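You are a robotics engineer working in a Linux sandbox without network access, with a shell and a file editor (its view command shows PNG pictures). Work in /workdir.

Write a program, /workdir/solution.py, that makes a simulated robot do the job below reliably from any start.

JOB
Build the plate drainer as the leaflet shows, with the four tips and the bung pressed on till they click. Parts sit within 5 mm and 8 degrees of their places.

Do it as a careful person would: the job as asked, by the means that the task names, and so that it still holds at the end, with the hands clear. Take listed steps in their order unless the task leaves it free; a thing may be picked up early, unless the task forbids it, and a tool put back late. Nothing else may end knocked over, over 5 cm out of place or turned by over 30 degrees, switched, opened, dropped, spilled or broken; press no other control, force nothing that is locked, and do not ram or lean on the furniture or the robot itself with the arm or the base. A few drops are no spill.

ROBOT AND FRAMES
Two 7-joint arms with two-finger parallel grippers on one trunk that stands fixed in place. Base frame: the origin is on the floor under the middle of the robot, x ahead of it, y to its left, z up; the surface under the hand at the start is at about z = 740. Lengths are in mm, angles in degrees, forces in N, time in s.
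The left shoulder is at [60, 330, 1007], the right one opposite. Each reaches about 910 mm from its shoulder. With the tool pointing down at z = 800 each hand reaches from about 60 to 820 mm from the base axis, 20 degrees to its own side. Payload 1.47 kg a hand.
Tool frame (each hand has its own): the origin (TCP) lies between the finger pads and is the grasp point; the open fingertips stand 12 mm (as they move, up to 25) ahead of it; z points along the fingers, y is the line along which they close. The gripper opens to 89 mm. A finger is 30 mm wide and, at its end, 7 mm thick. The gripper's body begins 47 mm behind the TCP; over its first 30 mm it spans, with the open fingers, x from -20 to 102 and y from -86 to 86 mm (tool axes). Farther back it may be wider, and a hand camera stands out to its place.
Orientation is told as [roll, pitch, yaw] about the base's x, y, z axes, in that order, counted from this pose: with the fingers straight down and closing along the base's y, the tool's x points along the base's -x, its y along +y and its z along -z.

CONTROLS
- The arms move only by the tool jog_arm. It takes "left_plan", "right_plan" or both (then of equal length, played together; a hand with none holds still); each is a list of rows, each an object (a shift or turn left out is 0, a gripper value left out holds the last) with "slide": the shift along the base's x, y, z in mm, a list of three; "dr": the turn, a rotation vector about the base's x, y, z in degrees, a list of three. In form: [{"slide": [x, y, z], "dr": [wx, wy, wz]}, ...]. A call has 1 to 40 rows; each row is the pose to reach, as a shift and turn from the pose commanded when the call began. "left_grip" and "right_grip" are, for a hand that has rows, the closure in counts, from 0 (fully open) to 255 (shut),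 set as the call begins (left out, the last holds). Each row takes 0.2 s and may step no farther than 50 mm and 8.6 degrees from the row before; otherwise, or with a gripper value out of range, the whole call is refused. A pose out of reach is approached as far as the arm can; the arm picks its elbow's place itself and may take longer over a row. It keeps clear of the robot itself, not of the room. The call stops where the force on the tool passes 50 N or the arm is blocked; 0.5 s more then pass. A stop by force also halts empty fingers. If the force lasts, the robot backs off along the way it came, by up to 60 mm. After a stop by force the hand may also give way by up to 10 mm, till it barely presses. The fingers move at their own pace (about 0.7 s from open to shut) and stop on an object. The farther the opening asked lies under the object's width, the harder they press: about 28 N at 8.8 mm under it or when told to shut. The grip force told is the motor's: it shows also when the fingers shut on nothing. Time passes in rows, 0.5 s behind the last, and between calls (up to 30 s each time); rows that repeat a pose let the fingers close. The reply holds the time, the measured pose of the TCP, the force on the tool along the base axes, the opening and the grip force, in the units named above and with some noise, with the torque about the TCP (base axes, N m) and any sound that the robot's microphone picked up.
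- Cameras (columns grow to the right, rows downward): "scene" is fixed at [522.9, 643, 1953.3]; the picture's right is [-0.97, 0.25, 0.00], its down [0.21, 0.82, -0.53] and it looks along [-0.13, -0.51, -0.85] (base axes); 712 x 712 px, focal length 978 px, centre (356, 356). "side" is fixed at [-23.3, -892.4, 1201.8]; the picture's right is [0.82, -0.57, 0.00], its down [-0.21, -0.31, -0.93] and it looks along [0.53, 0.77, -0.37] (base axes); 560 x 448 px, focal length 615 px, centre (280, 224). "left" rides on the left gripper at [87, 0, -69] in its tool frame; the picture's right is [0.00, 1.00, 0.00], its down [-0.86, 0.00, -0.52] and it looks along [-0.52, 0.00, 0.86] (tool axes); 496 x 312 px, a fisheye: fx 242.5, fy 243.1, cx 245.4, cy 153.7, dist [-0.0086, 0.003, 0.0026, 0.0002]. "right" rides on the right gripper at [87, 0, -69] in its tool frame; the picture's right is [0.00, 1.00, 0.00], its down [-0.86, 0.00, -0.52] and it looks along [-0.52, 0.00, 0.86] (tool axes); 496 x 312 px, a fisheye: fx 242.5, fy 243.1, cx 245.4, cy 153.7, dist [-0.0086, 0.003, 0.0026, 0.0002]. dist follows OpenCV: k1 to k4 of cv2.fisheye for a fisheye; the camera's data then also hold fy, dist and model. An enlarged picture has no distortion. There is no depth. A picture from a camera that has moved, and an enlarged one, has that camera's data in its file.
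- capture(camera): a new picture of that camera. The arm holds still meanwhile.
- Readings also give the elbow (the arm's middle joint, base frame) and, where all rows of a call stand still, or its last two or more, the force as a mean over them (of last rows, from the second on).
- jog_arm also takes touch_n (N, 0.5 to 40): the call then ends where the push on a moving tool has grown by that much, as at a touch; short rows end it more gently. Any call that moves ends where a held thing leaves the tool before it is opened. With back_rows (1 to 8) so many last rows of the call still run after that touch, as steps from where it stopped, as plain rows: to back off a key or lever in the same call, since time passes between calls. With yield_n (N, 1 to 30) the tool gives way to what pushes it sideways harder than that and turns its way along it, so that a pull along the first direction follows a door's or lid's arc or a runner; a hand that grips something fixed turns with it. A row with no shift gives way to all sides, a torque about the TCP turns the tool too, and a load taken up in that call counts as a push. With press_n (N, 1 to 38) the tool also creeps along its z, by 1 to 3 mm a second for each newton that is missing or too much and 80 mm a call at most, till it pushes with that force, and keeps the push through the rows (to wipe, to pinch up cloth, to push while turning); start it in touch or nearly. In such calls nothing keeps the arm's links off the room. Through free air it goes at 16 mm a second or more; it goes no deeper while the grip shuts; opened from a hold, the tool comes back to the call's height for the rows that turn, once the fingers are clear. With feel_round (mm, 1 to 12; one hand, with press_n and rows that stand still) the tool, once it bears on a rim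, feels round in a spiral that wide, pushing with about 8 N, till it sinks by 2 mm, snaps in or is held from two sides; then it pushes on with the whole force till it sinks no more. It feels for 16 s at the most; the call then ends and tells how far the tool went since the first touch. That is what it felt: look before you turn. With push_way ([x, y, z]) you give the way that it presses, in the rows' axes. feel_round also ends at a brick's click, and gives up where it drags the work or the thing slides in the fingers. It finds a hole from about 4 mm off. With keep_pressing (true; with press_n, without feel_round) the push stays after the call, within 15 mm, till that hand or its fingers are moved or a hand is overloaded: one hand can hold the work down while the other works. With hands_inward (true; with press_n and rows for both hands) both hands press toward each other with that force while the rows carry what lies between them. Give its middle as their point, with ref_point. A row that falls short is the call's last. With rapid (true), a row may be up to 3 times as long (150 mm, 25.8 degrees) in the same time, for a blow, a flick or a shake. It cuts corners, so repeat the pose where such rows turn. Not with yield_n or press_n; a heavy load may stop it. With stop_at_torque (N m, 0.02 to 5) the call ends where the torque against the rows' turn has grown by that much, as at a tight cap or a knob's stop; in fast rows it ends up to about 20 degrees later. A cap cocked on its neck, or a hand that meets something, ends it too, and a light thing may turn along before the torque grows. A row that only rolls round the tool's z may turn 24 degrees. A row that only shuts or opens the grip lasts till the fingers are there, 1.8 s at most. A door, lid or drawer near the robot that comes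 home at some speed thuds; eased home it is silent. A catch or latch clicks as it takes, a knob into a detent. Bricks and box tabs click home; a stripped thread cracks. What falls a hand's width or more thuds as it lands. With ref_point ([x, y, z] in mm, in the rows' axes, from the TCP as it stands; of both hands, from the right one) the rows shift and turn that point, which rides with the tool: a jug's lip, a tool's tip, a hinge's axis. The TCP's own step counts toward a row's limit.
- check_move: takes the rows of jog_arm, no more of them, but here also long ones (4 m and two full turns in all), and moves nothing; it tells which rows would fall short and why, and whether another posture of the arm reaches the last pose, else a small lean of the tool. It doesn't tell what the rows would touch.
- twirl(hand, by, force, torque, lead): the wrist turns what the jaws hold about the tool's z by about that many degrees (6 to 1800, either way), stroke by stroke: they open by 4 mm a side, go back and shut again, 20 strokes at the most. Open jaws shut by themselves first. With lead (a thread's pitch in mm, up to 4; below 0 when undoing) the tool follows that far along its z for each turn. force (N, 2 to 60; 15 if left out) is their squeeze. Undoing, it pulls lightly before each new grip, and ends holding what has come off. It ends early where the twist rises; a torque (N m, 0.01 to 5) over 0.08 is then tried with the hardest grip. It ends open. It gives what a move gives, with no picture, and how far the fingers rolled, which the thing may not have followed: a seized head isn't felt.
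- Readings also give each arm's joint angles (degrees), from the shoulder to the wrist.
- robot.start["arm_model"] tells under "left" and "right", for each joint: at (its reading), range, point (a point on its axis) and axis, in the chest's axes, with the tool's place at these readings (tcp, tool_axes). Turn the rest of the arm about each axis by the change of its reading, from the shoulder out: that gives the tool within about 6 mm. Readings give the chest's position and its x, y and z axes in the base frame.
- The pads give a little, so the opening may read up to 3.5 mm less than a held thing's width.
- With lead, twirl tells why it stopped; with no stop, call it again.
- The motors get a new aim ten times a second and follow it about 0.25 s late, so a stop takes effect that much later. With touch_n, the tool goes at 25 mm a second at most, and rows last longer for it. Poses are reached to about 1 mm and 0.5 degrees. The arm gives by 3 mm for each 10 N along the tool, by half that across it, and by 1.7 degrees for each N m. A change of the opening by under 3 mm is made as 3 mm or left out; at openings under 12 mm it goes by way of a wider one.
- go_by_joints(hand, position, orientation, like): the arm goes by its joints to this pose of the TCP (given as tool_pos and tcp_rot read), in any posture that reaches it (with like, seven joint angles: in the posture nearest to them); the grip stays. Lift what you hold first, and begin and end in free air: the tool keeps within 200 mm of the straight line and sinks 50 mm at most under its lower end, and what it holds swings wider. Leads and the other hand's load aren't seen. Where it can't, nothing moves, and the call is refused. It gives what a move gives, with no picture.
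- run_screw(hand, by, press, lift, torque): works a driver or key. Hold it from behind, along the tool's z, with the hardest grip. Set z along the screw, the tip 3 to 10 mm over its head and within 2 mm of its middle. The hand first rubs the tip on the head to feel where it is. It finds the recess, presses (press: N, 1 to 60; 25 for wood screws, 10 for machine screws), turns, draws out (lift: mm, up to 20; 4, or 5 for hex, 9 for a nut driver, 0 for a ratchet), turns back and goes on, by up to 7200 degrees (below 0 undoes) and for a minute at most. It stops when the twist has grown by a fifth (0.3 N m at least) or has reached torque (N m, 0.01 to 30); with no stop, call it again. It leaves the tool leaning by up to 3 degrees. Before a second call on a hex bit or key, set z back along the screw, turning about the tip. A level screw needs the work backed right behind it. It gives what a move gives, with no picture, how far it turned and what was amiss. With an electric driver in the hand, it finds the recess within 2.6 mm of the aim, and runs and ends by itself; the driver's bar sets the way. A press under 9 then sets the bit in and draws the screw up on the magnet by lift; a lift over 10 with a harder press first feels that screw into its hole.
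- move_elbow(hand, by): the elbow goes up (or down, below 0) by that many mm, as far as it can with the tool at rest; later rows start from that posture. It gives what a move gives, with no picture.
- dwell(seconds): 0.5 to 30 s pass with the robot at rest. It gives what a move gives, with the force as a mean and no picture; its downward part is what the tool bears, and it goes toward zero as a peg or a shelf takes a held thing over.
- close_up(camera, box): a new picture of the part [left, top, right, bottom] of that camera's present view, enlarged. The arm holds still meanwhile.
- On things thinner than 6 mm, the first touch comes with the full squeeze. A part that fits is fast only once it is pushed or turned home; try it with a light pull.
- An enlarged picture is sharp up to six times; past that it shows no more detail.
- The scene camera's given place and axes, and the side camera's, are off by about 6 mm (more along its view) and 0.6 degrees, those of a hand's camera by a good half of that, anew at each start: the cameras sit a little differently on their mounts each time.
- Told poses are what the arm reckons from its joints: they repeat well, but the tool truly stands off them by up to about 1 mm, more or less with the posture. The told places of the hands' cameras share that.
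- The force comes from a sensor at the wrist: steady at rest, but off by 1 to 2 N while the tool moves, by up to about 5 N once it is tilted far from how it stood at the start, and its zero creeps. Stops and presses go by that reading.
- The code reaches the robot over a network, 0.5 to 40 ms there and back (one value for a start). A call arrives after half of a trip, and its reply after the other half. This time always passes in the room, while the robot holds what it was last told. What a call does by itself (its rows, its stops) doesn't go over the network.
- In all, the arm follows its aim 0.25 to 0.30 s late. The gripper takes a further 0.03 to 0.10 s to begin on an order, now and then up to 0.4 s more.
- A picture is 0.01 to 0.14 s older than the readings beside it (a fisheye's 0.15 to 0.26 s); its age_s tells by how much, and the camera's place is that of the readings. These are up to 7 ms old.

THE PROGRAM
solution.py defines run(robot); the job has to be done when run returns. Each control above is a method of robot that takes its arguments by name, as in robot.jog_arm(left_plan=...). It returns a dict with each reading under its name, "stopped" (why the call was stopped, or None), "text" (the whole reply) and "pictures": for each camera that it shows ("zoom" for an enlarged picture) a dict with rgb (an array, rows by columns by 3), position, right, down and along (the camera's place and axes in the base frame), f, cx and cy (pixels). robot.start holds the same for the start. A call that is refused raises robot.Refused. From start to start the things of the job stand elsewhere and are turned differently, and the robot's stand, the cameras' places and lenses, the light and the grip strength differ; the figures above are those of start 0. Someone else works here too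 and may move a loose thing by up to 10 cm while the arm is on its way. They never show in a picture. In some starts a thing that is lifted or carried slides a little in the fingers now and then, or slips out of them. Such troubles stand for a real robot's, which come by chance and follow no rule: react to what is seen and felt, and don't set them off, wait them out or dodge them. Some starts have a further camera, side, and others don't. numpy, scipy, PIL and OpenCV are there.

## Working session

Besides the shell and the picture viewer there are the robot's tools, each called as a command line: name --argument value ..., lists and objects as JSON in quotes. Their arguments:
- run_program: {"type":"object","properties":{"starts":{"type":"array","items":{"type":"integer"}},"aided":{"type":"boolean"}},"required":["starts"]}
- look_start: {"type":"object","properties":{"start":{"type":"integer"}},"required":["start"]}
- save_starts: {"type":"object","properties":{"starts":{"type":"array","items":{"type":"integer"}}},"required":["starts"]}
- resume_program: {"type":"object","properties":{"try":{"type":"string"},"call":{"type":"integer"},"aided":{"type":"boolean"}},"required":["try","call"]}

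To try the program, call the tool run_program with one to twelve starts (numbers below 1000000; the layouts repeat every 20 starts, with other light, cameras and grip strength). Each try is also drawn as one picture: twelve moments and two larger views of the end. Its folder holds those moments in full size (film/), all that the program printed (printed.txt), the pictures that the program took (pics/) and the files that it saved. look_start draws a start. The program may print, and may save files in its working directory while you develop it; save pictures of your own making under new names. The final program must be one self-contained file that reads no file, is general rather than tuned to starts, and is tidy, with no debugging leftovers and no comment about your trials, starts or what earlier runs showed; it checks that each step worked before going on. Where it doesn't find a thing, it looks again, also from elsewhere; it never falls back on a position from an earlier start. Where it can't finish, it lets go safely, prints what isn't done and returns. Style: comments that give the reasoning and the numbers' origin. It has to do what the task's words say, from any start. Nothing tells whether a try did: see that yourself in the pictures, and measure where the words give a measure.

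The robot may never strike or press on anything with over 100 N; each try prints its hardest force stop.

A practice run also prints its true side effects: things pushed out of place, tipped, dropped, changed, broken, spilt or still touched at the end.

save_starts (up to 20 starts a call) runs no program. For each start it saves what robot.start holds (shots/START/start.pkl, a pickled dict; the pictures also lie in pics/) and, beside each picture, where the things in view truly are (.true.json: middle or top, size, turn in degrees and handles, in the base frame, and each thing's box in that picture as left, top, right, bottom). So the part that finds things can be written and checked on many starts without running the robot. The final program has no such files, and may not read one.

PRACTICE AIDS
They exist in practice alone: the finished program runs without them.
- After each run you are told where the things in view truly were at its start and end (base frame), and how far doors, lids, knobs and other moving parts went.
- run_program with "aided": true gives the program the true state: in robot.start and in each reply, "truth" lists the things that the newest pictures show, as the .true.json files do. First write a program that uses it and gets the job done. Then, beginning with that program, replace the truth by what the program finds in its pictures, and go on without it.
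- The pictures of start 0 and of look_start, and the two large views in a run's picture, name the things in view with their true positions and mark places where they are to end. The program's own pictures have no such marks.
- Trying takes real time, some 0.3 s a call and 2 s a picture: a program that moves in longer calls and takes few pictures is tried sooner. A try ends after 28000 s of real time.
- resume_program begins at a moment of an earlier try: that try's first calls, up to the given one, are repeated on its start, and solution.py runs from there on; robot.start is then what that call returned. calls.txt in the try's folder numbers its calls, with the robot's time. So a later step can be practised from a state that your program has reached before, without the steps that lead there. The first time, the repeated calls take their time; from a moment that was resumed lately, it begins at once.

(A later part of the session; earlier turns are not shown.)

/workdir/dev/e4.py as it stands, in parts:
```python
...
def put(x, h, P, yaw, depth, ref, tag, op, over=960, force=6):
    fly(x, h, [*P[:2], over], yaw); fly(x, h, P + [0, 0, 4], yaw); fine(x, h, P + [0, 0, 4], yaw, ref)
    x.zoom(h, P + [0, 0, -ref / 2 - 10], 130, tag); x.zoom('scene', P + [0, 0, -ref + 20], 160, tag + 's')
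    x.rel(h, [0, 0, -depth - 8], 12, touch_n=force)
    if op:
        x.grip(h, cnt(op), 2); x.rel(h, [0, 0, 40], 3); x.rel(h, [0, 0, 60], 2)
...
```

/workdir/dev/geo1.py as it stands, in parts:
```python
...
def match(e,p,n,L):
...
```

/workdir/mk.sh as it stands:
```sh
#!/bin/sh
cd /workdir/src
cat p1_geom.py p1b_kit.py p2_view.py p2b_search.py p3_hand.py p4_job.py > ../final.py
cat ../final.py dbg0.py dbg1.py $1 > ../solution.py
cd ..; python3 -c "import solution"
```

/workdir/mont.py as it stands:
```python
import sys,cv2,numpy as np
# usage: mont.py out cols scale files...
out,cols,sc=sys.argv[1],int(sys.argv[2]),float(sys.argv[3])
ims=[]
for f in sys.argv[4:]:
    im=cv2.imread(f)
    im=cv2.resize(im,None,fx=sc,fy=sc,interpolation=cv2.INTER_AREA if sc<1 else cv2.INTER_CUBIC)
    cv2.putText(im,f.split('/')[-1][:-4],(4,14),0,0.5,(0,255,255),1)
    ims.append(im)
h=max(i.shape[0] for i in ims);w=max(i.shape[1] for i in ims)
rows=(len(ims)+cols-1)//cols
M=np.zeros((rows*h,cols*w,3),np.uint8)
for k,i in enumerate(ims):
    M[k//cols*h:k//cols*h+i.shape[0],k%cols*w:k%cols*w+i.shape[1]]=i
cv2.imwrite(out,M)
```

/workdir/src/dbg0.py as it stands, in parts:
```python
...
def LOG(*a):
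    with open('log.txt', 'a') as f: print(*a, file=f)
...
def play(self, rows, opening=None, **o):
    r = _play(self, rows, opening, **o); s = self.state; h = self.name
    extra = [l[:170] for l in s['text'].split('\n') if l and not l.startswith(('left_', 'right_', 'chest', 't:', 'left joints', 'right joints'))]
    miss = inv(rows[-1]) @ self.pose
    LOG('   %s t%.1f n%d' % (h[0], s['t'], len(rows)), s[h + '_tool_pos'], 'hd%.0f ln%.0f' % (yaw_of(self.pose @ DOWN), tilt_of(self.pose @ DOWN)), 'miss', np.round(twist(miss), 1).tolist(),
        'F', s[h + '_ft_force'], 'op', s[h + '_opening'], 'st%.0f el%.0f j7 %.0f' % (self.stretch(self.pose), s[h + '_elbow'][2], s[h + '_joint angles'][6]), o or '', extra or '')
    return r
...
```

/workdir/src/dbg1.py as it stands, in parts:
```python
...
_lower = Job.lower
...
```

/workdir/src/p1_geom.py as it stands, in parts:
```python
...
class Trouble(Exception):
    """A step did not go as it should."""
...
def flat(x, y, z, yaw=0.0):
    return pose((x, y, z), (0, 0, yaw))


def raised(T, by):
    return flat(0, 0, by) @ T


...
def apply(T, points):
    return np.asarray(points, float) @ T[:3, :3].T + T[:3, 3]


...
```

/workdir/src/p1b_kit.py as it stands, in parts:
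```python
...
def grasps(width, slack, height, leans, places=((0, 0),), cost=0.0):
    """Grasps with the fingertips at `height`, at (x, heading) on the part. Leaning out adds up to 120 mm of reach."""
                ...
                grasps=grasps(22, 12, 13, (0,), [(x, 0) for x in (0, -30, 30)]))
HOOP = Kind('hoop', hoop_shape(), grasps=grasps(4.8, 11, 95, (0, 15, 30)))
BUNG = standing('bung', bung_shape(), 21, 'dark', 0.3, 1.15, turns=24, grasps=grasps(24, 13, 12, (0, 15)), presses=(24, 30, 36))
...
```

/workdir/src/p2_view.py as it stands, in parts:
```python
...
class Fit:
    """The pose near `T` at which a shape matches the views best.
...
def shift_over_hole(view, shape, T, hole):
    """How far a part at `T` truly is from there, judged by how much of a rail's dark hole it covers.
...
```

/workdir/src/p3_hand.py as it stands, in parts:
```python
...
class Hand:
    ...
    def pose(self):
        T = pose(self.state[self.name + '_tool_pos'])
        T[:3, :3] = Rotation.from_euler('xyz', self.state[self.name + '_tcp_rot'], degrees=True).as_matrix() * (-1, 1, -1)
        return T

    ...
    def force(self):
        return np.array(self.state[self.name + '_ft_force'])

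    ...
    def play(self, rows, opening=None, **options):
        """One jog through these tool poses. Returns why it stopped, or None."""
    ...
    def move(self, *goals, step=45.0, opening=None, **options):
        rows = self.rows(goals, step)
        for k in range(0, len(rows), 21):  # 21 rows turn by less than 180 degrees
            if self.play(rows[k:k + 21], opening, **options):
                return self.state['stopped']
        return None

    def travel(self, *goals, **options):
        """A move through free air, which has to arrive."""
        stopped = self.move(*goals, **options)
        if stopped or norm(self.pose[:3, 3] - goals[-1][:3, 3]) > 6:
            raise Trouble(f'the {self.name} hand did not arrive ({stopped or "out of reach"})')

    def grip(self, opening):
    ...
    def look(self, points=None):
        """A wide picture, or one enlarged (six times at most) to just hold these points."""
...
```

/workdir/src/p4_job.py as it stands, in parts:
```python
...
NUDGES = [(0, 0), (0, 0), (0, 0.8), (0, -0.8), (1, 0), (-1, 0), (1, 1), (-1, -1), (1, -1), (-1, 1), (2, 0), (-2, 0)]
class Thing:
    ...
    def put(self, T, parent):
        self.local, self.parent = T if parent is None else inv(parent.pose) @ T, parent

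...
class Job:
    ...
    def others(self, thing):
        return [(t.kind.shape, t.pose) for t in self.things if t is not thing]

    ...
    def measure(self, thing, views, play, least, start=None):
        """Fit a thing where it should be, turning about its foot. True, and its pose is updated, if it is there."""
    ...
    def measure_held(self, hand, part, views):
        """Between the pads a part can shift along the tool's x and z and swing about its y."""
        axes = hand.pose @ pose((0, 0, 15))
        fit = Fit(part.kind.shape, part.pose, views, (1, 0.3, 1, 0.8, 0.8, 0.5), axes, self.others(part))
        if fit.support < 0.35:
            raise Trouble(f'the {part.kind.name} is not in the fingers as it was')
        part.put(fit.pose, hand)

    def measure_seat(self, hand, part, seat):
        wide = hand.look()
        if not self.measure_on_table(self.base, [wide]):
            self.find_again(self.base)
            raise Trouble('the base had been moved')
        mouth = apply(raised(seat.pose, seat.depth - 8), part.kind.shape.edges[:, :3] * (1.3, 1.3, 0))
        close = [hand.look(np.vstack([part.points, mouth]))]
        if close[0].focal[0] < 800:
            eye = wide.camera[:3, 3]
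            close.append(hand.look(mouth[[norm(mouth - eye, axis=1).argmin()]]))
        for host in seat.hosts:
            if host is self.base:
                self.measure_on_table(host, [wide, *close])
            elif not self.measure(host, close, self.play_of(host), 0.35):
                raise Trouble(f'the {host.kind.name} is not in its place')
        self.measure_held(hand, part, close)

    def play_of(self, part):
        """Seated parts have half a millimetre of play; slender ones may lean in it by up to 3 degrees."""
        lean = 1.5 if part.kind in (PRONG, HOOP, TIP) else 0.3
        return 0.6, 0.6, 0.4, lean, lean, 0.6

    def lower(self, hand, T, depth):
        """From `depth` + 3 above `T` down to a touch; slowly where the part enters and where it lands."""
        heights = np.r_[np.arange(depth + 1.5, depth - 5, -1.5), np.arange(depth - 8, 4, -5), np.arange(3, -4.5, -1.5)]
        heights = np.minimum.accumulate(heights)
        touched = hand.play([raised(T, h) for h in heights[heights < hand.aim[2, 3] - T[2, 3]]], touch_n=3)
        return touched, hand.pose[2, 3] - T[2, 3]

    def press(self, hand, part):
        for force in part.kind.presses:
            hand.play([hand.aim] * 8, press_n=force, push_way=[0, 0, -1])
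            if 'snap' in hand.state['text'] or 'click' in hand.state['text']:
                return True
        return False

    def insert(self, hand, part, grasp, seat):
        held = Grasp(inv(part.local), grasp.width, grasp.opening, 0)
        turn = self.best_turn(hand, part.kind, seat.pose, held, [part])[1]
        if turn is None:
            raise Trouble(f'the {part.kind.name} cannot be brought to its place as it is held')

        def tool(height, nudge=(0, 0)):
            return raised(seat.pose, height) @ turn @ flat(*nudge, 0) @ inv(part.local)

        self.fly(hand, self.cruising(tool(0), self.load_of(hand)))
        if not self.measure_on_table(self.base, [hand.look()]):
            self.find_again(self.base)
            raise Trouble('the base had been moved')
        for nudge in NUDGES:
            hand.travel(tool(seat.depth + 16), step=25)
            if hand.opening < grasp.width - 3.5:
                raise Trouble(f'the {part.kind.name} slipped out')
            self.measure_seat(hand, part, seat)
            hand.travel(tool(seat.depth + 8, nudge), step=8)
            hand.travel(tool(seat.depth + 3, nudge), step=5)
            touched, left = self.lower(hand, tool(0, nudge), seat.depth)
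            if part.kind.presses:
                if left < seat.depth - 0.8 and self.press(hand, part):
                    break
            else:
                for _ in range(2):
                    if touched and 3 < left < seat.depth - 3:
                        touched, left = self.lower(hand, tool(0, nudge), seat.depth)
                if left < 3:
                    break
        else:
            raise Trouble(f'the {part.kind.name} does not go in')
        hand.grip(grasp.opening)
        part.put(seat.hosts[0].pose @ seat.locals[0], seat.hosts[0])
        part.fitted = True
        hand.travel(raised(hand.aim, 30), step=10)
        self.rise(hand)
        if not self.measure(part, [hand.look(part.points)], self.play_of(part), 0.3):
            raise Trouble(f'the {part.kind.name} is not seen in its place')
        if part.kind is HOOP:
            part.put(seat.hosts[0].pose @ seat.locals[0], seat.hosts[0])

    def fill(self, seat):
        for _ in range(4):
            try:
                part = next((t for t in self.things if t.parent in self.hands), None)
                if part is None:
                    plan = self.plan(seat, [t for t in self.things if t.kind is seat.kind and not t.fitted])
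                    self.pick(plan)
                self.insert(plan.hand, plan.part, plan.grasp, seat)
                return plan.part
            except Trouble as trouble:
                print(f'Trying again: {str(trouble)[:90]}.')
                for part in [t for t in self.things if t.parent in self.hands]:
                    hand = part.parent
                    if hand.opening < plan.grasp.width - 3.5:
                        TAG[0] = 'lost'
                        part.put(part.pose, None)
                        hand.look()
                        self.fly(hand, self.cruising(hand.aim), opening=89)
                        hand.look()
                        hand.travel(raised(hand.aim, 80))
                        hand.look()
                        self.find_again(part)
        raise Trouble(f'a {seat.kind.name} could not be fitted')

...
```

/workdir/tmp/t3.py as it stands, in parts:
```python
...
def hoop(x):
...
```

View /workdir/tmp/a.png

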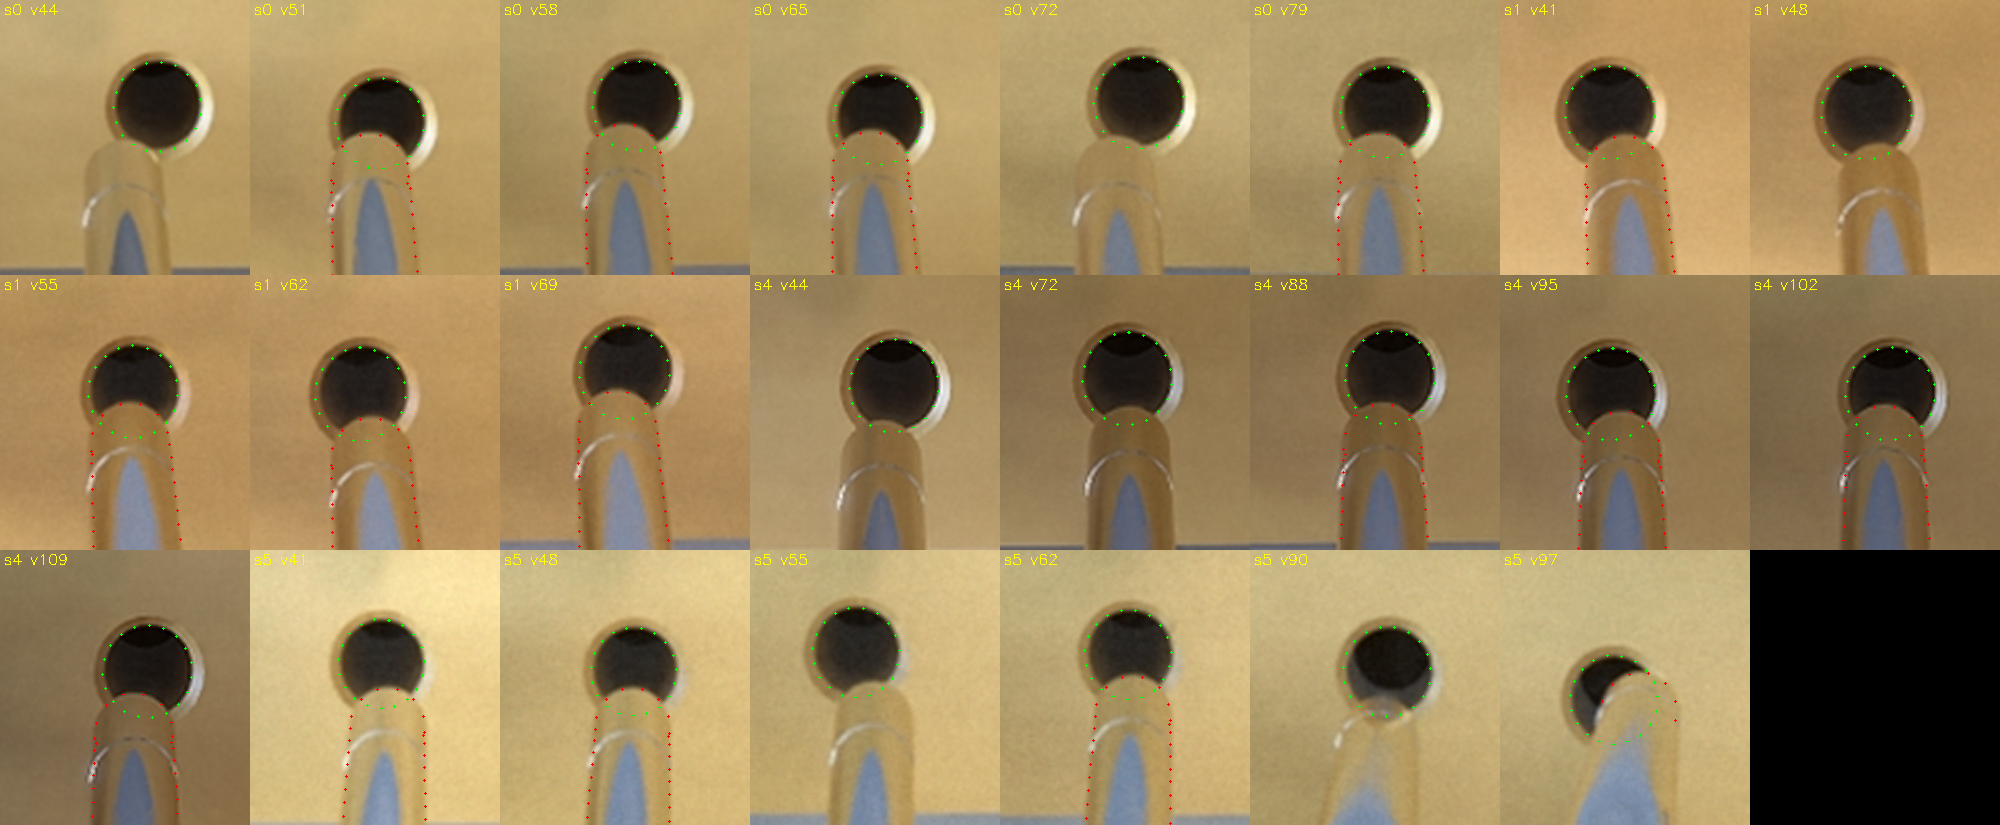

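```bash
cd /workdir && python3 - <<'E'
s=open('/workdir/src/p4_job.py').read()
s=s.replace('''        fit = Fit(part.kind.shape, part.pose, views, (1, 0.3, 1, 0.8, 0.8, 0.5), axes, self.others(part))''','''        along = 0.05 if part.kind is HOOP else 1
        fit = Fit(part.kind.shape, part.pose, views, (along, 0.5, along, 0.8, 0.8 * along, 0.1), axes, self.others(part))''')
s=s.replace('''        if close[0].focal[0] < 800:
''','''        if close[0].focal[0] < 800 and part.kind is not HOOP:
''')
s=s.replace('''    def play_of(self, part):''','''    def measure_leg(self, hand, hoop, seat):
        """Hold the leg nearest to the camera half in front of its hole and see how much it covers."""
        eye = (hand.pose @ hand.mount)[:3, 3]
        side = np.sign(apply(inv(hoop.pose), eye)[0])
        rail, local = min(zip(seat.hosts, seat.locals), key=lambda pair: norm(pair[0].pose[:3, 3] - eye))
        for beyond in (0, 4, -4, 8, -8):
            hole, eye = apply(rail.pose, (local[0, 3], 0, 21.3)), (hand.pose @ hand.mount)[:3, 3]
            edge = apply(hoop.pose, (side * (44.4 + beyond), 0, 0))
            goal = hole + (eye - edge) * 10 / (eye - edge)[2]
            hand.travel(flat(*goal - edge) @ hand.pose, step=8)
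            view = hand.look([hole])
            self.measure(rail, [view], (0.4, 0.4, 0.1, 0.05, 0.05, 0.05), 0.35)
            shift = shift_over_hole(view, HOOP.shape, hoop.pose, apply(rail.pose, (local[0, 3], 0, 21.3)))
            LOG('   LEG', shift)
            if shift is not None:
                return hoop.put(flat(*0.95 * shift) @ hoop.pose, hand)

    def play_of(self, part):''')
s=s.replace('''        self.measure_held(hand, part, close)
''','''        self.measure_held(hand, part, close)
        if part.kind is HOOP:
            self.measure_leg(hand, part, seat)
''')
s=s.replace('''    def lower(self, hand, T, depth):''','''    def lower(self, hand, T, depth, force):''')
s=s.replace("touch_n=3)\n        return touched","touch_n=force)\n        return touched")
s=s.replace('''            hand.play([hand.aim] * 8, press_n=force, push_way=[0, 0, -1])
            if 'snap' in hand.state['text'] or 'click' in hand.state['text']:
                return True
        return False
''','''            hand.play([hand.aim] * 8, press_n=force, push_way=[0, 0, -1])
            clicked = 'snap' in hand.state['text'] or 'click' in hand.state['text']
            if clicked:
                break
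        for _ in range(6):  # the arm is a spring of 0.3 mm/N that stays wound up after a press
            if hand.force[2] > 2.5:
                hand.play([raised(hand.pose, 0.3 * hand.force[2])] * 3, from_pose=True)
        return clicked
''')
s=s.replace("hand.play([raised(hand.pose, 0.3 * hand.force[2])] * 3, from_pose=True)","hand.play([raised(hand.aim, 0.3 * hand.force[2])] * 3)")
a=s.index("            touched, left = self.lower(hand, tool(0, nudge), seat.depth)"); b=s.index("        else:\n            raise Trouble(f'the {part.kind.name} does not go in')")
s=s[:a]+'''            touched, left = self.lower(hand, tool(0, nudge), seat.depth, 3)
            if part.kind.presses:
                if self.press(hand, part):
                    break
            else:
                for _ in range(2):
                    if touched and left > 3:
                        touched, left = self.lower(hand, tool(0, nudge), seat.depth, 6)
                if left < 3:
                    break
'''+s[b:]
s=s.replace("    def fill(self, seat):\n        for _ in range(4):","    def fill(self, seat):\n        for _ in range(2):")
s=s.replace("for nudge in NUDGES:","for nudge in NUDGES[:8]:")
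open('/workdir/src/p4_job.py','w').write(s)
s=open('/workdir/src/dbg1.py').read()
s=s.replace("def lower(self, hand, T, depth):\n    r = _lower(self, hand, T, depth)","def lower(self, hand, T, depth, *a):\n    r = _lower(self, hand, T, depth, *a)")
open('/workdir/src/dbg1.py','w').write(s)
s=open('/workdir/src/dbg0.py').read()
s=s.replace("l[:170] for l","l[:90] for l")
open('/workdir/src/dbg0.py','w').write(s)
s=open('/workdir/src/p3_hand.py').read()
s=s.replace('''        stopped = self.move(*goals, **options)
        if stopped or norm(self.pose[:3, 3] - goals[-1][:3, 3]) > 6:
            raise Trouble(f'the {self.name} hand did not arrive ({stopped or "out of reach"})')
''','''        for way in (goals, goals[-1:]):
            stopped = self.move(*way, **options)
            if stopped:
                break
            if norm(self.pose[:3, 3] - goals[-1][:3, 3]) < 4:
                return
        raise Trouble(f'the {self.name} hand did not arrive ({stopped or "out of reach"})')
''')
open('/workdir/src/p3_hand.py','w').write(s)
s=open('/workdir/src/p1b_kit.py').read()
s=s.replace("grasps=grasps(4.8, 11, 95, (0, 15, 30)))","grasps=grasps(4.8, 11, 95, (0,)) + grasps(4.8, 11, 95, (12,), cost=2))")
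open('/workdir/src/p1b_kit.py','w').write(s)
E
./mk.sh; cat > dev/sum.sh <<'E'
#!/bin/sh
for d in /workdir/runs/$1_start*; do echo "## $(basename $d)"; grep -E "LOWER|== insert|TROUBLE|heard|  plan " $d/log.txt | awk '/  plan /{p=substr($2,1,1) $6} /== insert/{printf " | %s/%s:",substr($3,1,3),p} /LOWER/{printf " %s",$5} /heard/{match($0,/heard: [a-z ]*/); printf " <%s>", substr($0,RSTART+7,RLENGTH-7)} /TROUBLE/{printf " !!%s!!",substr($0,15,70)}'; echo; done
E
chmod +x dev/sum.sh
```

```text
(no output)
```

run_program --starts '[0,1,4,5,2,3]'

```text
start 0: the program ran to its end; ended at 247 s after 187 calls; force stops 0; side effects: rack rail1 is still touched; picture: runs/013_start0/film.png
truly, at the start (base frame, mm): drip base middle [445.0, -97.0, 754.0], turned -85.0 degrees; hoop rail middle [281.0, 15.0, 751.0], turned -87.0 degrees; hoop rail middle [266.0, -236.0, 751.0], turned 107.0 degrees; plate hoop middle [333.0, 203.0, 798.0], turned -5.0 degrees; plate hoop middle [366.0, 201.0, 798.0], turned -5.0 degrees; plate hoop middle [400.0, 198.0, 798.0], turned -5.0 degrees; plate hoop middle [434.0, 195.0, 798.0], turned -5.0 degrees; plate hoop middle [468.0, 192.0, 798.0], turned -5.0 degrees; plate hoop middle [502.0, 190.0, 798.0], turned -5.0 degrees; glass prong middle [387.0, -320.0, 801.0], turned -88.0 degrees; glass prong middle [431.0, -319.0, 801.0], turned -88.0 degrees; glass prong middle [474.0, -317.0, 801.0], turned -88.0 degrees; glass prong middle [518.0, -316.0, 801.0], turned -88.0 degrees; cutlery holder middle [628.0, -349.0, 784.0], turned -64.0 degrees; cutlery divider middle [447.0, -400.0, 795.0], turned -93.0 degrees; cutlery divider middle [483.0, -402.0, 795.0], turned -93.0 degrees
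truly, at the end (base frame, mm): drip base middle [445.0, -97.0, 754.0], turned -85.0 degrees; hoop rail middle [444.0, -59.0, 758.0], turned -86.0 degrees; hoop rail middle [329.0, 499.0, 1002.0], turned -150.0 degrees; plate hoop middle [333.0, 203.0, 798.0], turned -5.0 degrees; plate hoop middle [366.0, 201.0, 798.0], turned -5.0 degrees; plate hoop middle [400.0, 198.0, 798.0], turned -5.0 degrees; plate hoop middle [434.0, 195.0, 798.0], turned -5.0 degrees; plate hoop middle [468.0, 192.0, 798.0], turned -5.0 degrees; plate hoop middle [502.0, 190.0, 798.0], turned -5.0 degrees; glass prong middle [387.0, -320.0, 801.0], turned -88.0 degrees; glass prong middle [431.0, -319.0, 801.0], turned -88.0 degrees; glass prong middle [475.0, -317.0, 801.0], turned -88.0 degrees; glass prong middle [519.0, -316.0, 801.0], turned -88.0 degrees; cutlery holder middle [628.0, -349.0, 784.0], turned -64.0 degrees; cutlery divider middle [447.0, -400.0, 795.0], turned -93.0 degrees; cutlery divider middle [483.0, -402.0, 795.0], turned -93.0 degrees
Trying again: the left hand did not arrive (stopped in row 4 (left hand): the held thing left the tool; .
Trying again: the rail does not go in.
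Not finished: a rail could not be fitted.

start 1: the program ran to its end; ended at 326 s after 235 calls; force stops 0; side effects: none; picture: runs/013_start1/film.png
truly, at the start (base frame, mm): drip base middle [437.0, 37.0, 754.0], turned -91.0 degrees; hoop rail middle [285.0, 153.0, 751.0], turned -91.0 degrees; hoop rail middle [273.0, -89.0, 751.0], turned -92.0 degrees; plate hoop middle [358.0, 275.0, 798.0], turned 3.0 degrees; plate hoop middle [392.0, 277.0, 798.0], turned 3.0 degrees; plate hoop middle [426.0, 278.0, 798.0], turned 3.0 degrees; plate hoop middle [460.0, 280.0, 798.0], turned 3.0 degrees; plate hoop middle [494.0, 282.0, 798.0], turned 3.0 degrees; plate hoop middle [528.0, 283.0, 798.0], turned 3.0 degrees; glass prong middle [362.0, -176.0, 801.0], turned -92.0 degrees; glass prong middle [406.0, -177.0, 801.0], turned -92.0 degrees; glass prong middle [450.0, -179.0, 801.0], turned -92.0 degrees; glass prong middle [494.0, -181.0, 801.0], turned -92.0 degrees; cutlery holder middle [620.0, -354.0, 784.0], turned 6.0 degrees; cutlery divider middle [492.0, -268.0, 795.0], turned -104.0 degrees; cutlery divider middle [527.0, -277.0, 795.0], turned -104.0 degrees
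truly, at the end (base frame, mm): drip base middle [437.0, 37.0, 754.0], turned -91.0 degrees; hoop rail middle [356.0, 76.0, 758.0], turned -91.0 degrees; hoop rail middle [440.0, 75.0, 758.0], turned -91.0 degrees; plate hoop middle [398.0, 1.0, 801.0], turned 89.0 degrees; plate hoop middle [398.0, 31.0, 801.0], turned 89.0 degrees; plate hoop middle [398.0, 60.0, 801.0], turned 89.0 degrees; plate hoop middle [398.0, 91.0, 801.0], turned 90.0 degrees; plate hoop middle [398.0, 121.0, 801.0], turned 89.0 degrees; plate hoop middle [398.0, 150.0, 801.0], turned 89.0 degrees; glass prong middle [362.0, -176.0, 801.0], turned -92.0 degrees; glass prong middle [406.0, -177.0, 801.0], turned -92.0 degrees; glass prong middle [450.0, -179.0, 801.0], turned -92.0 degrees; glass prong middle [494.0, -181.0, 801.0], turned -92.0 degrees; cutlery holder middle [620.0, -354.0, 784.0], turned 6.0 degrees; cutlery divider middle [492.0, -268.0, 795.0], turned -104.0 degrees; cutlery divider middle [527.0, -277.0, 795.0], turned -104.0 degrees
Trying again: no hand can bring a bung to its place.
Trying again: no hand can bring a bung to its place.
Not finished: a bung could not be fitted.

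start 4: the program ran to its end; ended at 671 s after 516 calls; force stops 0; side effects: none; picture: runs/013_start4/film.png
truly, at the start (base frame, mm): drip base middle [468.0, 17.0, 754.0], turned -87.0 degrees; hoop rail middle [273.0, 136.0, 751.0], turned -88.0 degrees; hoop rail middle [264.0, -120.0, 751.0], turned -100.0 degrees; plate hoop middle [389.0, 289.0, 798.0], turned -3.0 degrees; plate hoop middle [423.0, 287.0, 798.0], turned -3.0 degrees; plate hoop middle [457.0, 285.0, 798.0], turned -3.0 degrees; plate hoop middle [491.0, 284.0, 798.0], turned -3.0 degrees; plate hoop middle [525.0, 282.0, 798.0], turned -3.0 degrees; plate hoop middle [559.0, 280.0, 798.0], turned -3.0 degrees; glass prong middle [406.0, -213.0, 801.0], turned -88.0 degrees; glass prong middle [450.0, -211.0, 801.0], turned -88.0 degrees; glass prong middle [494.0, -209.0, 801.0], turned -88.0 degrees; glass prong middle [538.0, -207.0, 801.0], turned -88.0 degrees; cutlery holder middle [681.0, -219.0, 784.0], turned 106.0 degrees; cutlery divider middle [361.0, -315.0, 795.0], turned -83.0 degrees; cutlery divider middle [397.0, -311.0, 795.0], turned -83.0 degrees
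truly, at the end (base frame, mm): drip base middle [468.0, 17.0, 754.0], turned -87.0 degrees; hoop rail middle [385.0, 51.0, 758.0], turned -87.0 degrees; hoop rail middle [469.0, 55.0, 758.0], turned -87.0 degrees; plate hoop middle [430.0, -22.0, 801.0], turned 93.0 degrees; plate hoop middle [428.0, 10.0, 801.0], turned 93.0 degrees; plate hoop middle [427.0, 36.0, 801.0], turned 93.0 degrees; plate hoop middle [426.0, 69.0, 801.0], turned 93.0 degrees; plate hoop middle [425.0, 99.0, 801.0], turned 93.0 degrees; plate hoop middle [423.0, 129.0, 801.0], turned 92.0 degrees; glass prong middle [530.0, 152.0, 804.0], turned -72.0 degrees; glass prong middle [532.0, 89.0, 804.0], turned -88.0 degrees; glass prong middle [536.0, 24.0, 804.0], turned -72.0 degrees; glass prong middle [539.0, -40.0, 804.0], turned -73.0 degrees; cutlery holder middle [437.0, -100.0, 791.0], turned 93.0 degrees; cutlery divider middle [452.0, -98.0, 802.0], turned -87.0 degrees; cutlery divider middle [422.0, -100.0, 802.0], turned 93.0 degrees
The plate drainer is built.

start 5: the program ran to its end; ended at 306 s after 225 calls; force stops 0; side effects: none; picture: runs/013_start5/film.png
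truly, at the start (base frame, mm): drip base middle [610.0, -20.0, 754.0], turned -79.0 degrees; hoop rail middle [436.0, 87.0, 751.0], turned -89.0 degrees; hoop rail middle [393.0, -202.0, 751.0], turned -76.0 degrees; plate hoop middle [508.0, 230.0, 798.0], turned 0.0 degrees; plate hoop middle [542.0, 230.0, 798.0], turned 0.0 degrees; plate hoop middle [576.0, 230.0, 798.0], turned 0.0 degrees; plate hoop middle [610.0, 230.0, 798.0], turned 0.0 degrees; plate hoop middle [644.0, 230.0, 798.0], turned 0.0 degrees; plate hoop middle [678.0, 230.0, 798.0], turned 0.0 degrees; glass prong middle [528.0, -244.0, 801.0], turned -86.0 degrees; glass prong middle [572.0, -241.0, 801.0], turned -86.0 degrees; glass prong middle [616.0, -238.0, 801.0], turned -86.0 degrees; glass prong middle [660.0, -235.0, 801.0], turned -86.0 degrees; cutlery holder middle [659.0, -352.0, 784.0], turned 177.0 degrees; cutlery divider middle [488.0, -351.0, 795.0], turned -70.0 degrees; cutlery divider middle [522.0, -339.0, 795.0], turned -70.0 degrees
truly, at the end (base frame, mm): drip base middle [610.0, -20.0, 754.0], turned -79.0 degrees; hoop rail middle [605.0, 18.0, 758.0], turned -79.0 degrees; hoop rail middle [523.0, 3.0, 758.0], turned -79.0 degrees; plate hoop middle [550.0, 84.0, 801.0], turned 101.0 degrees; plate hoop middle [555.0, 56.0, 801.0], turned 101.0 degrees; plate hoop middle [562.0, 23.0, 801.0], turned 101.0 degrees; plate hoop middle [567.0, -5.0, 801.0], turned 101.0 degrees; plate hoop middle [573.0, -36.0, 801.0], turned 101.0 degrees; plate hoop middle [678.0, 230.0, 798.0], turned 0.0 degrees; glass prong middle [528.0, -244.0, 801.0], turned -86.0 degrees; glass prong middle [572.0, -241.0, 801.0], turned -86.0 degrees; glass prong middle [616.0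, -238.0, 801.0], turned -86.0 degrees; glass prong middle [660.0, -235.0, 801.0], turned -86.0 degrees; cutlery holder middle [659.0, -352.0, 784.0], turned 177.0 degrees; cutlery divider middle [488.0, -351.0, 795.0], turned -70.0 degrees; cutlery divider middle [522.0, -339.0, 795.0], turned -70.0 degrees
Trying again: the left hand did not arrive (stopped in row 5 (left hand): the held thing left the tool; .
Not finished: the hoop was not found again.

start 2: the program ran to its end; ended at 180 s after 100 calls; force stops 0; side effects: none; picture: runs/013_start2/film.png
truly, at the start (base frame, mm): drip base middle [583.0, -93.0, 754.0], turned -89.0 degrees; hoop rail middle [379.0, 16.0, 751.0], turned -93.0 degrees; hoop rail middle [354.0, -247.0, 751.0], turned -107.0 degrees; plate hoop middle [468.0, 151.0, 798.0], turned 7.0 degrees; plate hoop middle [502.0, 155.0, 798.0], turned 7.0 degrees; plate hoop middle [536.0, 159.0, 798.0], turned 7.0 degrees; plate hoop middle [570.0, 163.0, 798.0], turned 7.0 degrees; plate hoop middle [603.0, 167.0, 798.0], turned 7.0 degrees; plate hoop middle [637.0, 171.0, 798.0], turned 7.0 degrees; glass prong middle [502.0, -312.0, 801.0], turned -88.0 degrees; glass prong middle [546.0, -311.0, 801.0], turned -88.0 degrees; glass prong middle [590.0, -310.0, 801.0], turned -88.0 degrees; glass prong middle [634.0, -308.0, 801.0], turned -88.0 degrees; cutlery holder middle [744.0, -403.0, 784.0], turned -177.0 degrees; cutlery divider middle [458.0, -408.0, 795.0], turned -75.0 degrees; cutlery divider middle [493.0, -399.0, 795.0], turned -75.0 degrees
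truly, at the end (base frame, mm): drip base middle [583.0, -93.0, 754.0], turned -89.0 degrees; hoop rail middle [585.0, -55.0, 758.0], turned -89.0 degrees; hoop rail middle [354.0, -247.0, 751.0], turned -107.0 degrees; plate hoop middle [468.0, 151.0, 798.0], turned 7.0 degrees; plate hoop middle [502.0, 155.0, 798.0], turned 7.0 degrees; plate hoop middle [536.0, 159.0, 798.0], turned 7.0 degrees; plate hoop middle [570.0, 163.0, 798.0], turned 7.0 degrees; plate hoop middle [603.0, 167.0, 798.0], turned 7.0 degrees; plate hoop middle [637.0, 171.0, 798.0], turned 7.0 degrees; glass prong middle [502.0, -312.0, 801.0], turned -88.0 degrees; glass prong middle [546.0, -311.0, 801.0], turned -88.0 degrees; glass prong middle [590.0, -310.0, 801.0], turned -88.0 degrees; glass prong middle [634.0, -308.0, 801.0], turned -88.0 degrees; cutlery holder middle [744.0, -403.0, 784.0], turned -177.0 degrees; cutlery divider middle [458.0, -408.0, 795.0], turned -75.0 degrees; cutlery divider middle [493.0, -399.0, 795.0], turned -75.0 degrees
Trying again: the right hand did not arrive (stopped in row 4 (right hand): the held thing left the tool.
Not finished: the rail was not found again.

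start 3: the program ran to its end; ended at 347 s after 247 calls; force stops 0; side effects: none; picture: runs/013_start3/film.png
truly, at the start (base frame, mm): drip base middle [521.0, -76.0, 754.0], turned -92.0 degrees; hoop rail middle [320.0, 47.0, 751.0], turned -91.0 degrees; hoop rail middle [371.0, -199.0, 751.0], turned 93.0 degrees; plate hoop middle [400.0, 179.0, 798.0], turned 0.0 degrees; plate hoop middle [434.0, 179.0, 798.0], turned 0.0 degrees; plate hoop middle [468.0, 180.0, 798.0], turned 0.0 degrees; plate hoop middle [502.0, 180.0, 798.0], turned 0.0 degrees; plate hoop middle [536.0, 180.0, 798.0], turned 0.0 degrees; plate hoop middle [570.0, 180.0, 798.0], turned 0.0 degrees; glass prong middle [448.0, -285.0, 801.0], turned -96.0 degrees; glass prong middle [491.0, -290.0, 801.0], turned -96.0 degrees; glass prong middle [535.0, -295.0, 801.0], turned -96.0 degrees; glass prong middle [579.0, -300.0, 801.0], turned -96.0 degrees; cutlery holder middle [555.0, -378.0, 784.0], turned -95.0 degrees; cutlery divider middle [429.0, -396.0, 795.0], turned -99.0 degrees; cutlery divider middle [465.0, -402.0, 795.0], turned -99.0 degrees
truly, at the end (base frame, mm): drip base middle [521.0, -76.0, 754.0], turned -92.0 degrees; hoop rail middle [440.0, -34.0, 758.0], turned -92.0 degrees; hoop rail middle [524.0, -38.0, 758.0], turned 88.0 degrees; plate hoop middle [479.0, -109.0, 801.0], turned 87.0 degrees; plate hoop middle [481.0, -80.0, 801.0], turned 87.0 degrees; plate hoop middle [482.0, -51.0, 801.0], turned 87.0 degrees; plate hoop middle [482.0, -21.0, 801.0], turned 87.0 degrees; plate hoop middle [484.0, 9.0, 801.0], turned 88.0 degrees; plate hoop middle [486.0, 39.0, 801.0], turned 87.0 degrees; glass prong middle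 [448.0, -285.0, 801.0], turned -96.0 degrees; glass prong middle [491.0, -290.0, 801.0], turned -96.0 degrees; glass prong middle [535.0, -295.0, 801.0], turned -96.0 degrees; glass prong middle [579.0, -300.0, 801.0], turned -96.0 degrees; cutlery holder middle [555.0, -378.0, 784.0], turned -95.0 degrees; cutlery divider middle [429.0, -396.0, 795.0], turned -99.0 degrees; cutlery divider middle [465.0, -402.0, 795.0], turned -99.0 degrees
Trying again: no hand can bring a bung to its place.
Trying again: no hand can bring a bung to its place.
Not finished: a bung could not be fitted.
```

```bash
cd /workdir; dev/sum.sh 013
```

```text
## 013_start0
 | rai/l0: 0.3 | rai/l0: !!insert the left hand did not arrive (stopped in row 4 (left hand): the!! | rai/l0: 16.8 16.7 16.9 17.5 17.2 17.5 17.6 17.5 17.6 17.2 17.2 17.1 18.5 17.8 17.7 16.9 17.1 16.9 17.4 17.2 17.2 17.5 17.6 17.6 !!insert the rail does not go in!!
## 013_start1
 | rai/l0: -0.3 | rai/r0: -0.5 | hoo/l0: 0.3 | hoo/l0: -0.4 | hoo/l0: 0.2 | hoo/l0: -0.1 | hoo/l0: -1.0 | hoo/l0: -1.3 !!plan no hand can bring a bung to its place!! !!plan no hand can bring a bung to its place!!
## 013_start2
 | rai/r0: !!insert the right hand did not arrive (stopped in row 4 (right hand): t!! !!find_again the rail was not found again!!
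## 013_start3
 | rai/l0: -0.1 | rai/l0: 0.2 | hoo/l0: -0.0 | hoo/l0: -0.1 | hoo/l0: 0.2 | hoo/l0: 0.0 | hoo/l0: -1.1 | hoo/l0: -0.1 !!plan no hand can bring a bung to its place!! !!plan no hand can bring a bung to its place!!
## 013_start4
 | rai/l0: -0.3 | rai/r0: 16.7 -0.4 | hoo/l0: -0.8 | hoo/l0: -0.2 | hoo/l0: -0.4 | hoo/l0: 0.3 | hoo/l0: -0.5 | hoo/l0: -0.2 | bun/l0: 8.6 <snap> | pro/l12: 0.5 | pro/l12: 0.4 | pro/r0: -0.3 | pro/r0: 0.2 | tip/r12: 7.6 <snap> | tip/r12: 7.4 <snap> | tip/r24: 7.4 <snap> | tip/r24: 7.6 <snap> | hol/r0: -0.6 | div/r0: 85.3 1.5 | div/l15: 1.8
## 013_start5
 | rai/l0: 0.5 | rai/l0: 11.7 0.5 | hoo/l0: -0.5 | hoo/l0: -0.6 | hoo/l0: -0.5 | hoo/l0: 0.2 | hoo/l0: -3.5 !!pick the left hand did not arrive (stopped in row 5 (left hand): the h!! !!find_again the hoop was not found again!!
```

View /workdir/runs/013_start4/film.png

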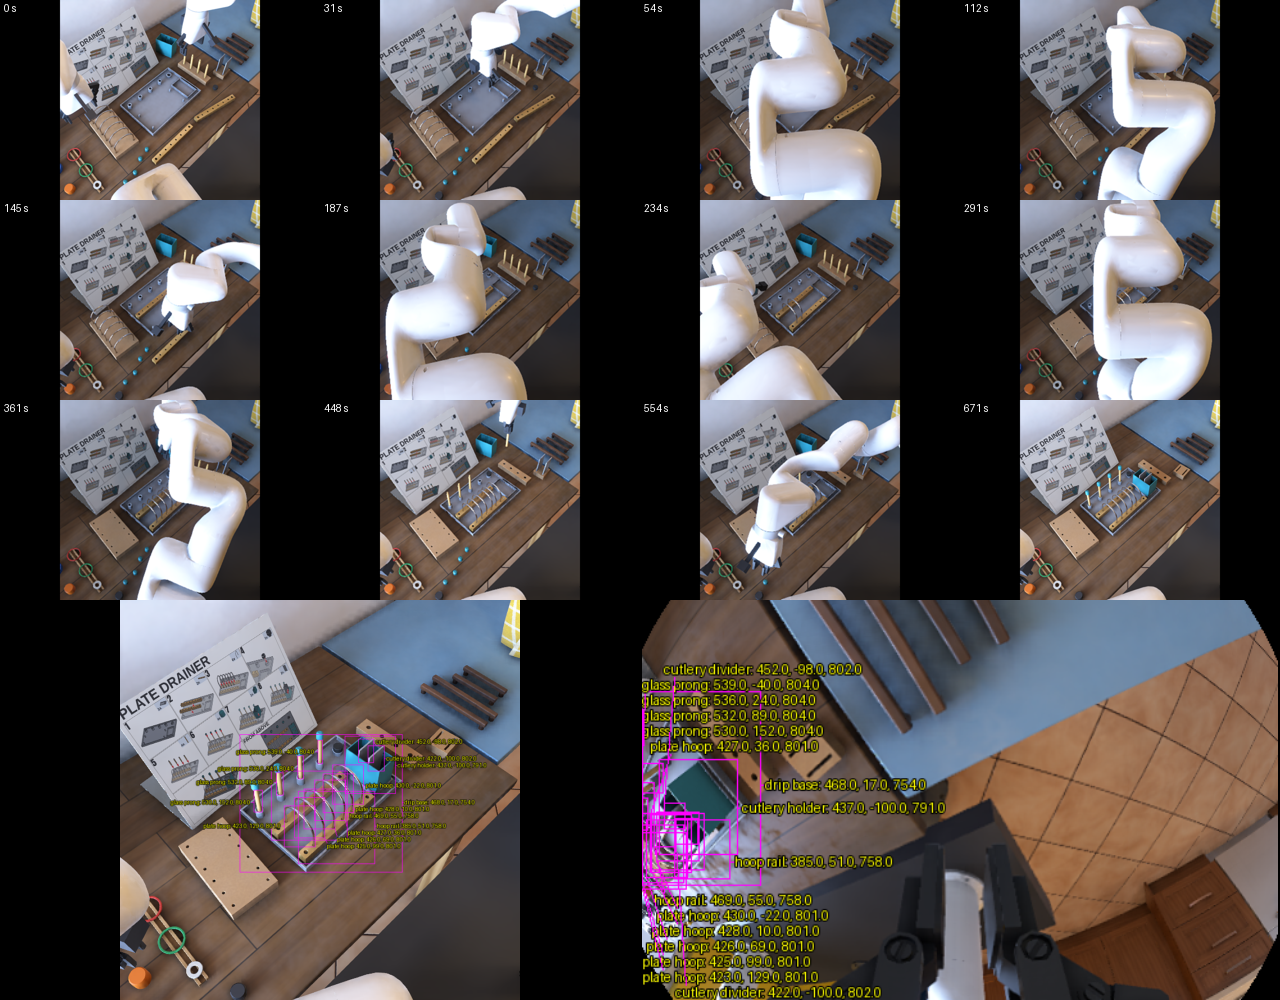

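```bash
cd /workdir && for s in 0 2 5; do echo "## $s"; grep -B5 -A7 "op 0.0.*stopped in row" runs/013_start$s/log.txt | cut -c1-200 | grep -v "^==" ; done; grep -A12 "find_again" runs/013_start2/log.txt | grep search;  grep "search wood 21" runs/013_start[02]/log.txt
```

```text
## 0
   l t141.5 n4 [267.4, -235.7, 794.1] hd-74 ln0 miss [0.1, 0.0, -0.0, -0.2, 0.1, 0.1] F [0.5, 0.1, 0.4] op 33.7 st527 el1185 j7 16  
   l t143.1 n5 [267.6, -235.3, 778.1] hd-73 ln0 miss [-0.2, -0.3, 0.1, 0.0, 0.1, -0.2] F [0.0, 0.0, 0.2] op 33.7 st526 el1179 j7 17 {'touch_n': 4} 
   l t144.2 n2 [267.7, -235.5, 779.1] hd-73 ln0 miss [0.1, -0.2, -1.0, 0.0, 0.0, -0.1] F [0.1, 0.0, 0.1] op 22.0 st526 el1179 j7 17  
   l t145.8 n5 [267.4, -235.2, 808.2] hd-73 ln0 miss [-0.3, 0.1, 0.4, 0.0, 0.0, -0.1] F [0.4, 0.3, -1.0] op 22.0 st528 el1192 j7 16  
   l t147.2 n5 [267.8, -235.2, 910.5] hd-73 ln0 miss [-0.1, -0.3, 12.0, 0.0, 0.1, -0.1] F [0.3, 0.0, 0.4] op 0.0 st546 el1221 j7 13  ['stopped in row 4 (left hand): the held thing left the tool; the c
!! TROUBLE in insert the left hand did not arrive (stopped in row 4 (left hand): the held thing left the tool; the commanded pose is now the measured one)
   look v031 left lost
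   l t148.2 n2 [267.7, -235.6, 908.7] hd-73 ln0 miss [0.4, 0.2, 0.4, -0.0, -0.1, 0.0] F [0.3, 0.3, -0.2] op 88.9 st547 el1220 j7 13  
   look v032 left lost
   l t149.3 n3 [267.5, -235.7, 989.9] hd-73 ln0 miss [0.2, 0.3, -1.0, 0.0, 0.1, -0.0] F [0.2, -0.1, -0.4] op 88.9 st573 el1232 j7 10  
   look v033 left lost
## 2
   r t129.7 n5 [378.9, 16.5, 922.1] hd88 ln0 miss [-0.1, 0.1, -0.2, -0.0, 0.0, 0.0] F [-0.2, -0.3, -0.6] op 22.0 st426 el1297 j7 -39  
   r t131.6 n6 [584.9, -54.6, 921.8] hd91 ln0 miss [-0.3, 0.3, 0.1, -0.2, -0.1, 0.0] F [-0.3, -0.1, -0.7] op 22.0 st541 el1246 j7 -56  
   look v024 right insert rail
     fit base [24] sup 0.89 n 581 [-0.5, 0.4, 0.8, 0.0, -0.0, 0.2]
   r t133.1 n6 [584.3, -54.2, 843.6] hd91 ln0 miss [-0.3, -0.5, -24.9, 0.2, -0.2, 0.2] F [-0.1, -0.1, 0.1] op 0.0 st524 el1227 j7 -54  ['stopped in row 4 (right hand): the held thing left the tool; th
!! TROUBLE in insert the right hand did not arrive (stopped in row 4 (right hand): the held thing left the tool; the commanded pose is now the measured one)
   look v025 right lost
   r t134.5 n4 [583.7, -53.7, 908.9] hd91 ln0 miss [0.5, -0.6, 0.1, -0.1, 0.1, -0.0] F [-0.2, -0.3, -0.2] op 0.0 st538 el1242 j7 -55  
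   r t135.4 n2 [585.0, -54.7, 908.8] hd91 ln0 miss [-0.5, 0.7, 0.2, 0.0, 0.1, -0.0] F [-0.2, -0.2, 0.2] op 88.7 st539 el1242 j7 -55  
   look v026 right lost
   r t136.6 n3 [584.2, -54.0, 989.5] hd91 ln0 miss [0.5, -0.4, -0.6, -0.1, 0.0, -0.1] F [-0.3, -0.5, 0.2] op 88.7 st566 el1251 j7 -57  
   look v027 right lost
## 5
   look v072 left pick hoop
     fit hoop [72] sup 0.93 n 77 [-0.0, 0.2, -0.0, 0.1, -0.0, 0.2]
   l t294.3 n5 [678.5, 236.6, 881.4] hd-90 ln12 miss [0.4, -0.7, 0.0, 0.1, 0.1, -0.1] F [-0.2, -0.3, 0.7] op 16.0 st554 el1182 j7 -67  
   l t295.9 n5 [677.7, 237.1, 863.3] hd-90 ln12 miss [-0.1, 0.1, -0.0, 0.1, 0.1, -0.1] F [0.0, -0.7, 0.8] op 16.0 st550 el1177 j7 -67 {'touch_n': 4} 
   l t297.0 n2 [677.7, 237.1, 863.4] hd-90 ln12 miss [-0.0, 0.0, -0.1, 0.0, 0.0, -0.0] F [0.0, -0.4, 1.0] op 4.8 st550 el1177 j7 -67  
   l t298.3 n5 [677.6, 236.9, 894.2] hd-90 ln12 miss [0.4, 0.1, -0.8, 0.0, 0.0, -0.0] F [0.0, -0.4, 0.2] op 0.0 st556 el1187 j7 -68  ['stopped in row 5 (left hand): the held thing left the tool; the c
!! TROUBLE in pick the left hand did not arrive (stopped in row 5 (left hand): the held thing left the tool; the commanded pose is now the measured one)
   look v073 left lost
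   l t299.3 n2 [677.4, 237.3, 911.9] hd-90 ln12 miss [-0.4, 0.2, -0.2, 0.0, -0.0, -0.0] F [-0.2, -0.5, 0.7] op 0.0 st560 el1192 j7 -68  
   l t300.8 n2 [677.3, 237.2, 911.9] hd-90 ln12 miss [-0.3, 0.3, -0.2, 0.0, -0.0, -0.0] F [-0.1, -0.5, 0.6] op 88.8 st560 el1192 j7 -68  
   look v074 left lost
   l t302.0 n3 [677.9, 237.4, 991.7] hd-90 ln12 miss [-0.4, -0.5, 0.1, 0.0, -0.0, -0.0] F [-0.1, -0.6, 0.3] op 88.8 st586 el1206 j7 -69  
   look v075 left lost
  search wood 21.3 [('0.99/0.45', [525, 356, 740, 0, 0, -1])]
runs/013_start0/log.txt:  search wood 21.3 [('1.67/0.75', [265, -236, 739, 0, 0, 107]), ('1.64/0.75', [280, 17, 738, 0, 0, 93])]
runs/013_start0/log.txt:  search wood 21.3 [('1.36/0.50', [297, -231, 739, 0, 0, 119])]
runs/013_start2/log.txt:  search wood 21.3 [('1.68/0.75', [379, 16, 739, 0, 0, 87]), ('1.64/0.73', [355, -248, 739, 0, 0, 73])]
runs/013_start2/log.txt:  search wood 21.3 [('0.99/0.45', [525, 356, 740, 0, 0, -1])]
runs/013_start2/log.txt:  search wood 21.3 [('0.83/0.35', [321, -357, 739, 0, 0, 73])]
```

```bash
cd /workdir && python3 mont.py tmp/a.png 3 1.25 runs/013_start0/v032.png runs/013_start2/v027.png runs/013_start5/v075.png runs/013_start4/v000.png runs/013_start4/v001.png runs/013_start4/v003.png runs/013_start1/v000.png runs/013_start1/v001.png runs/013_start1/v003.png
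```

```text
(no output)
```

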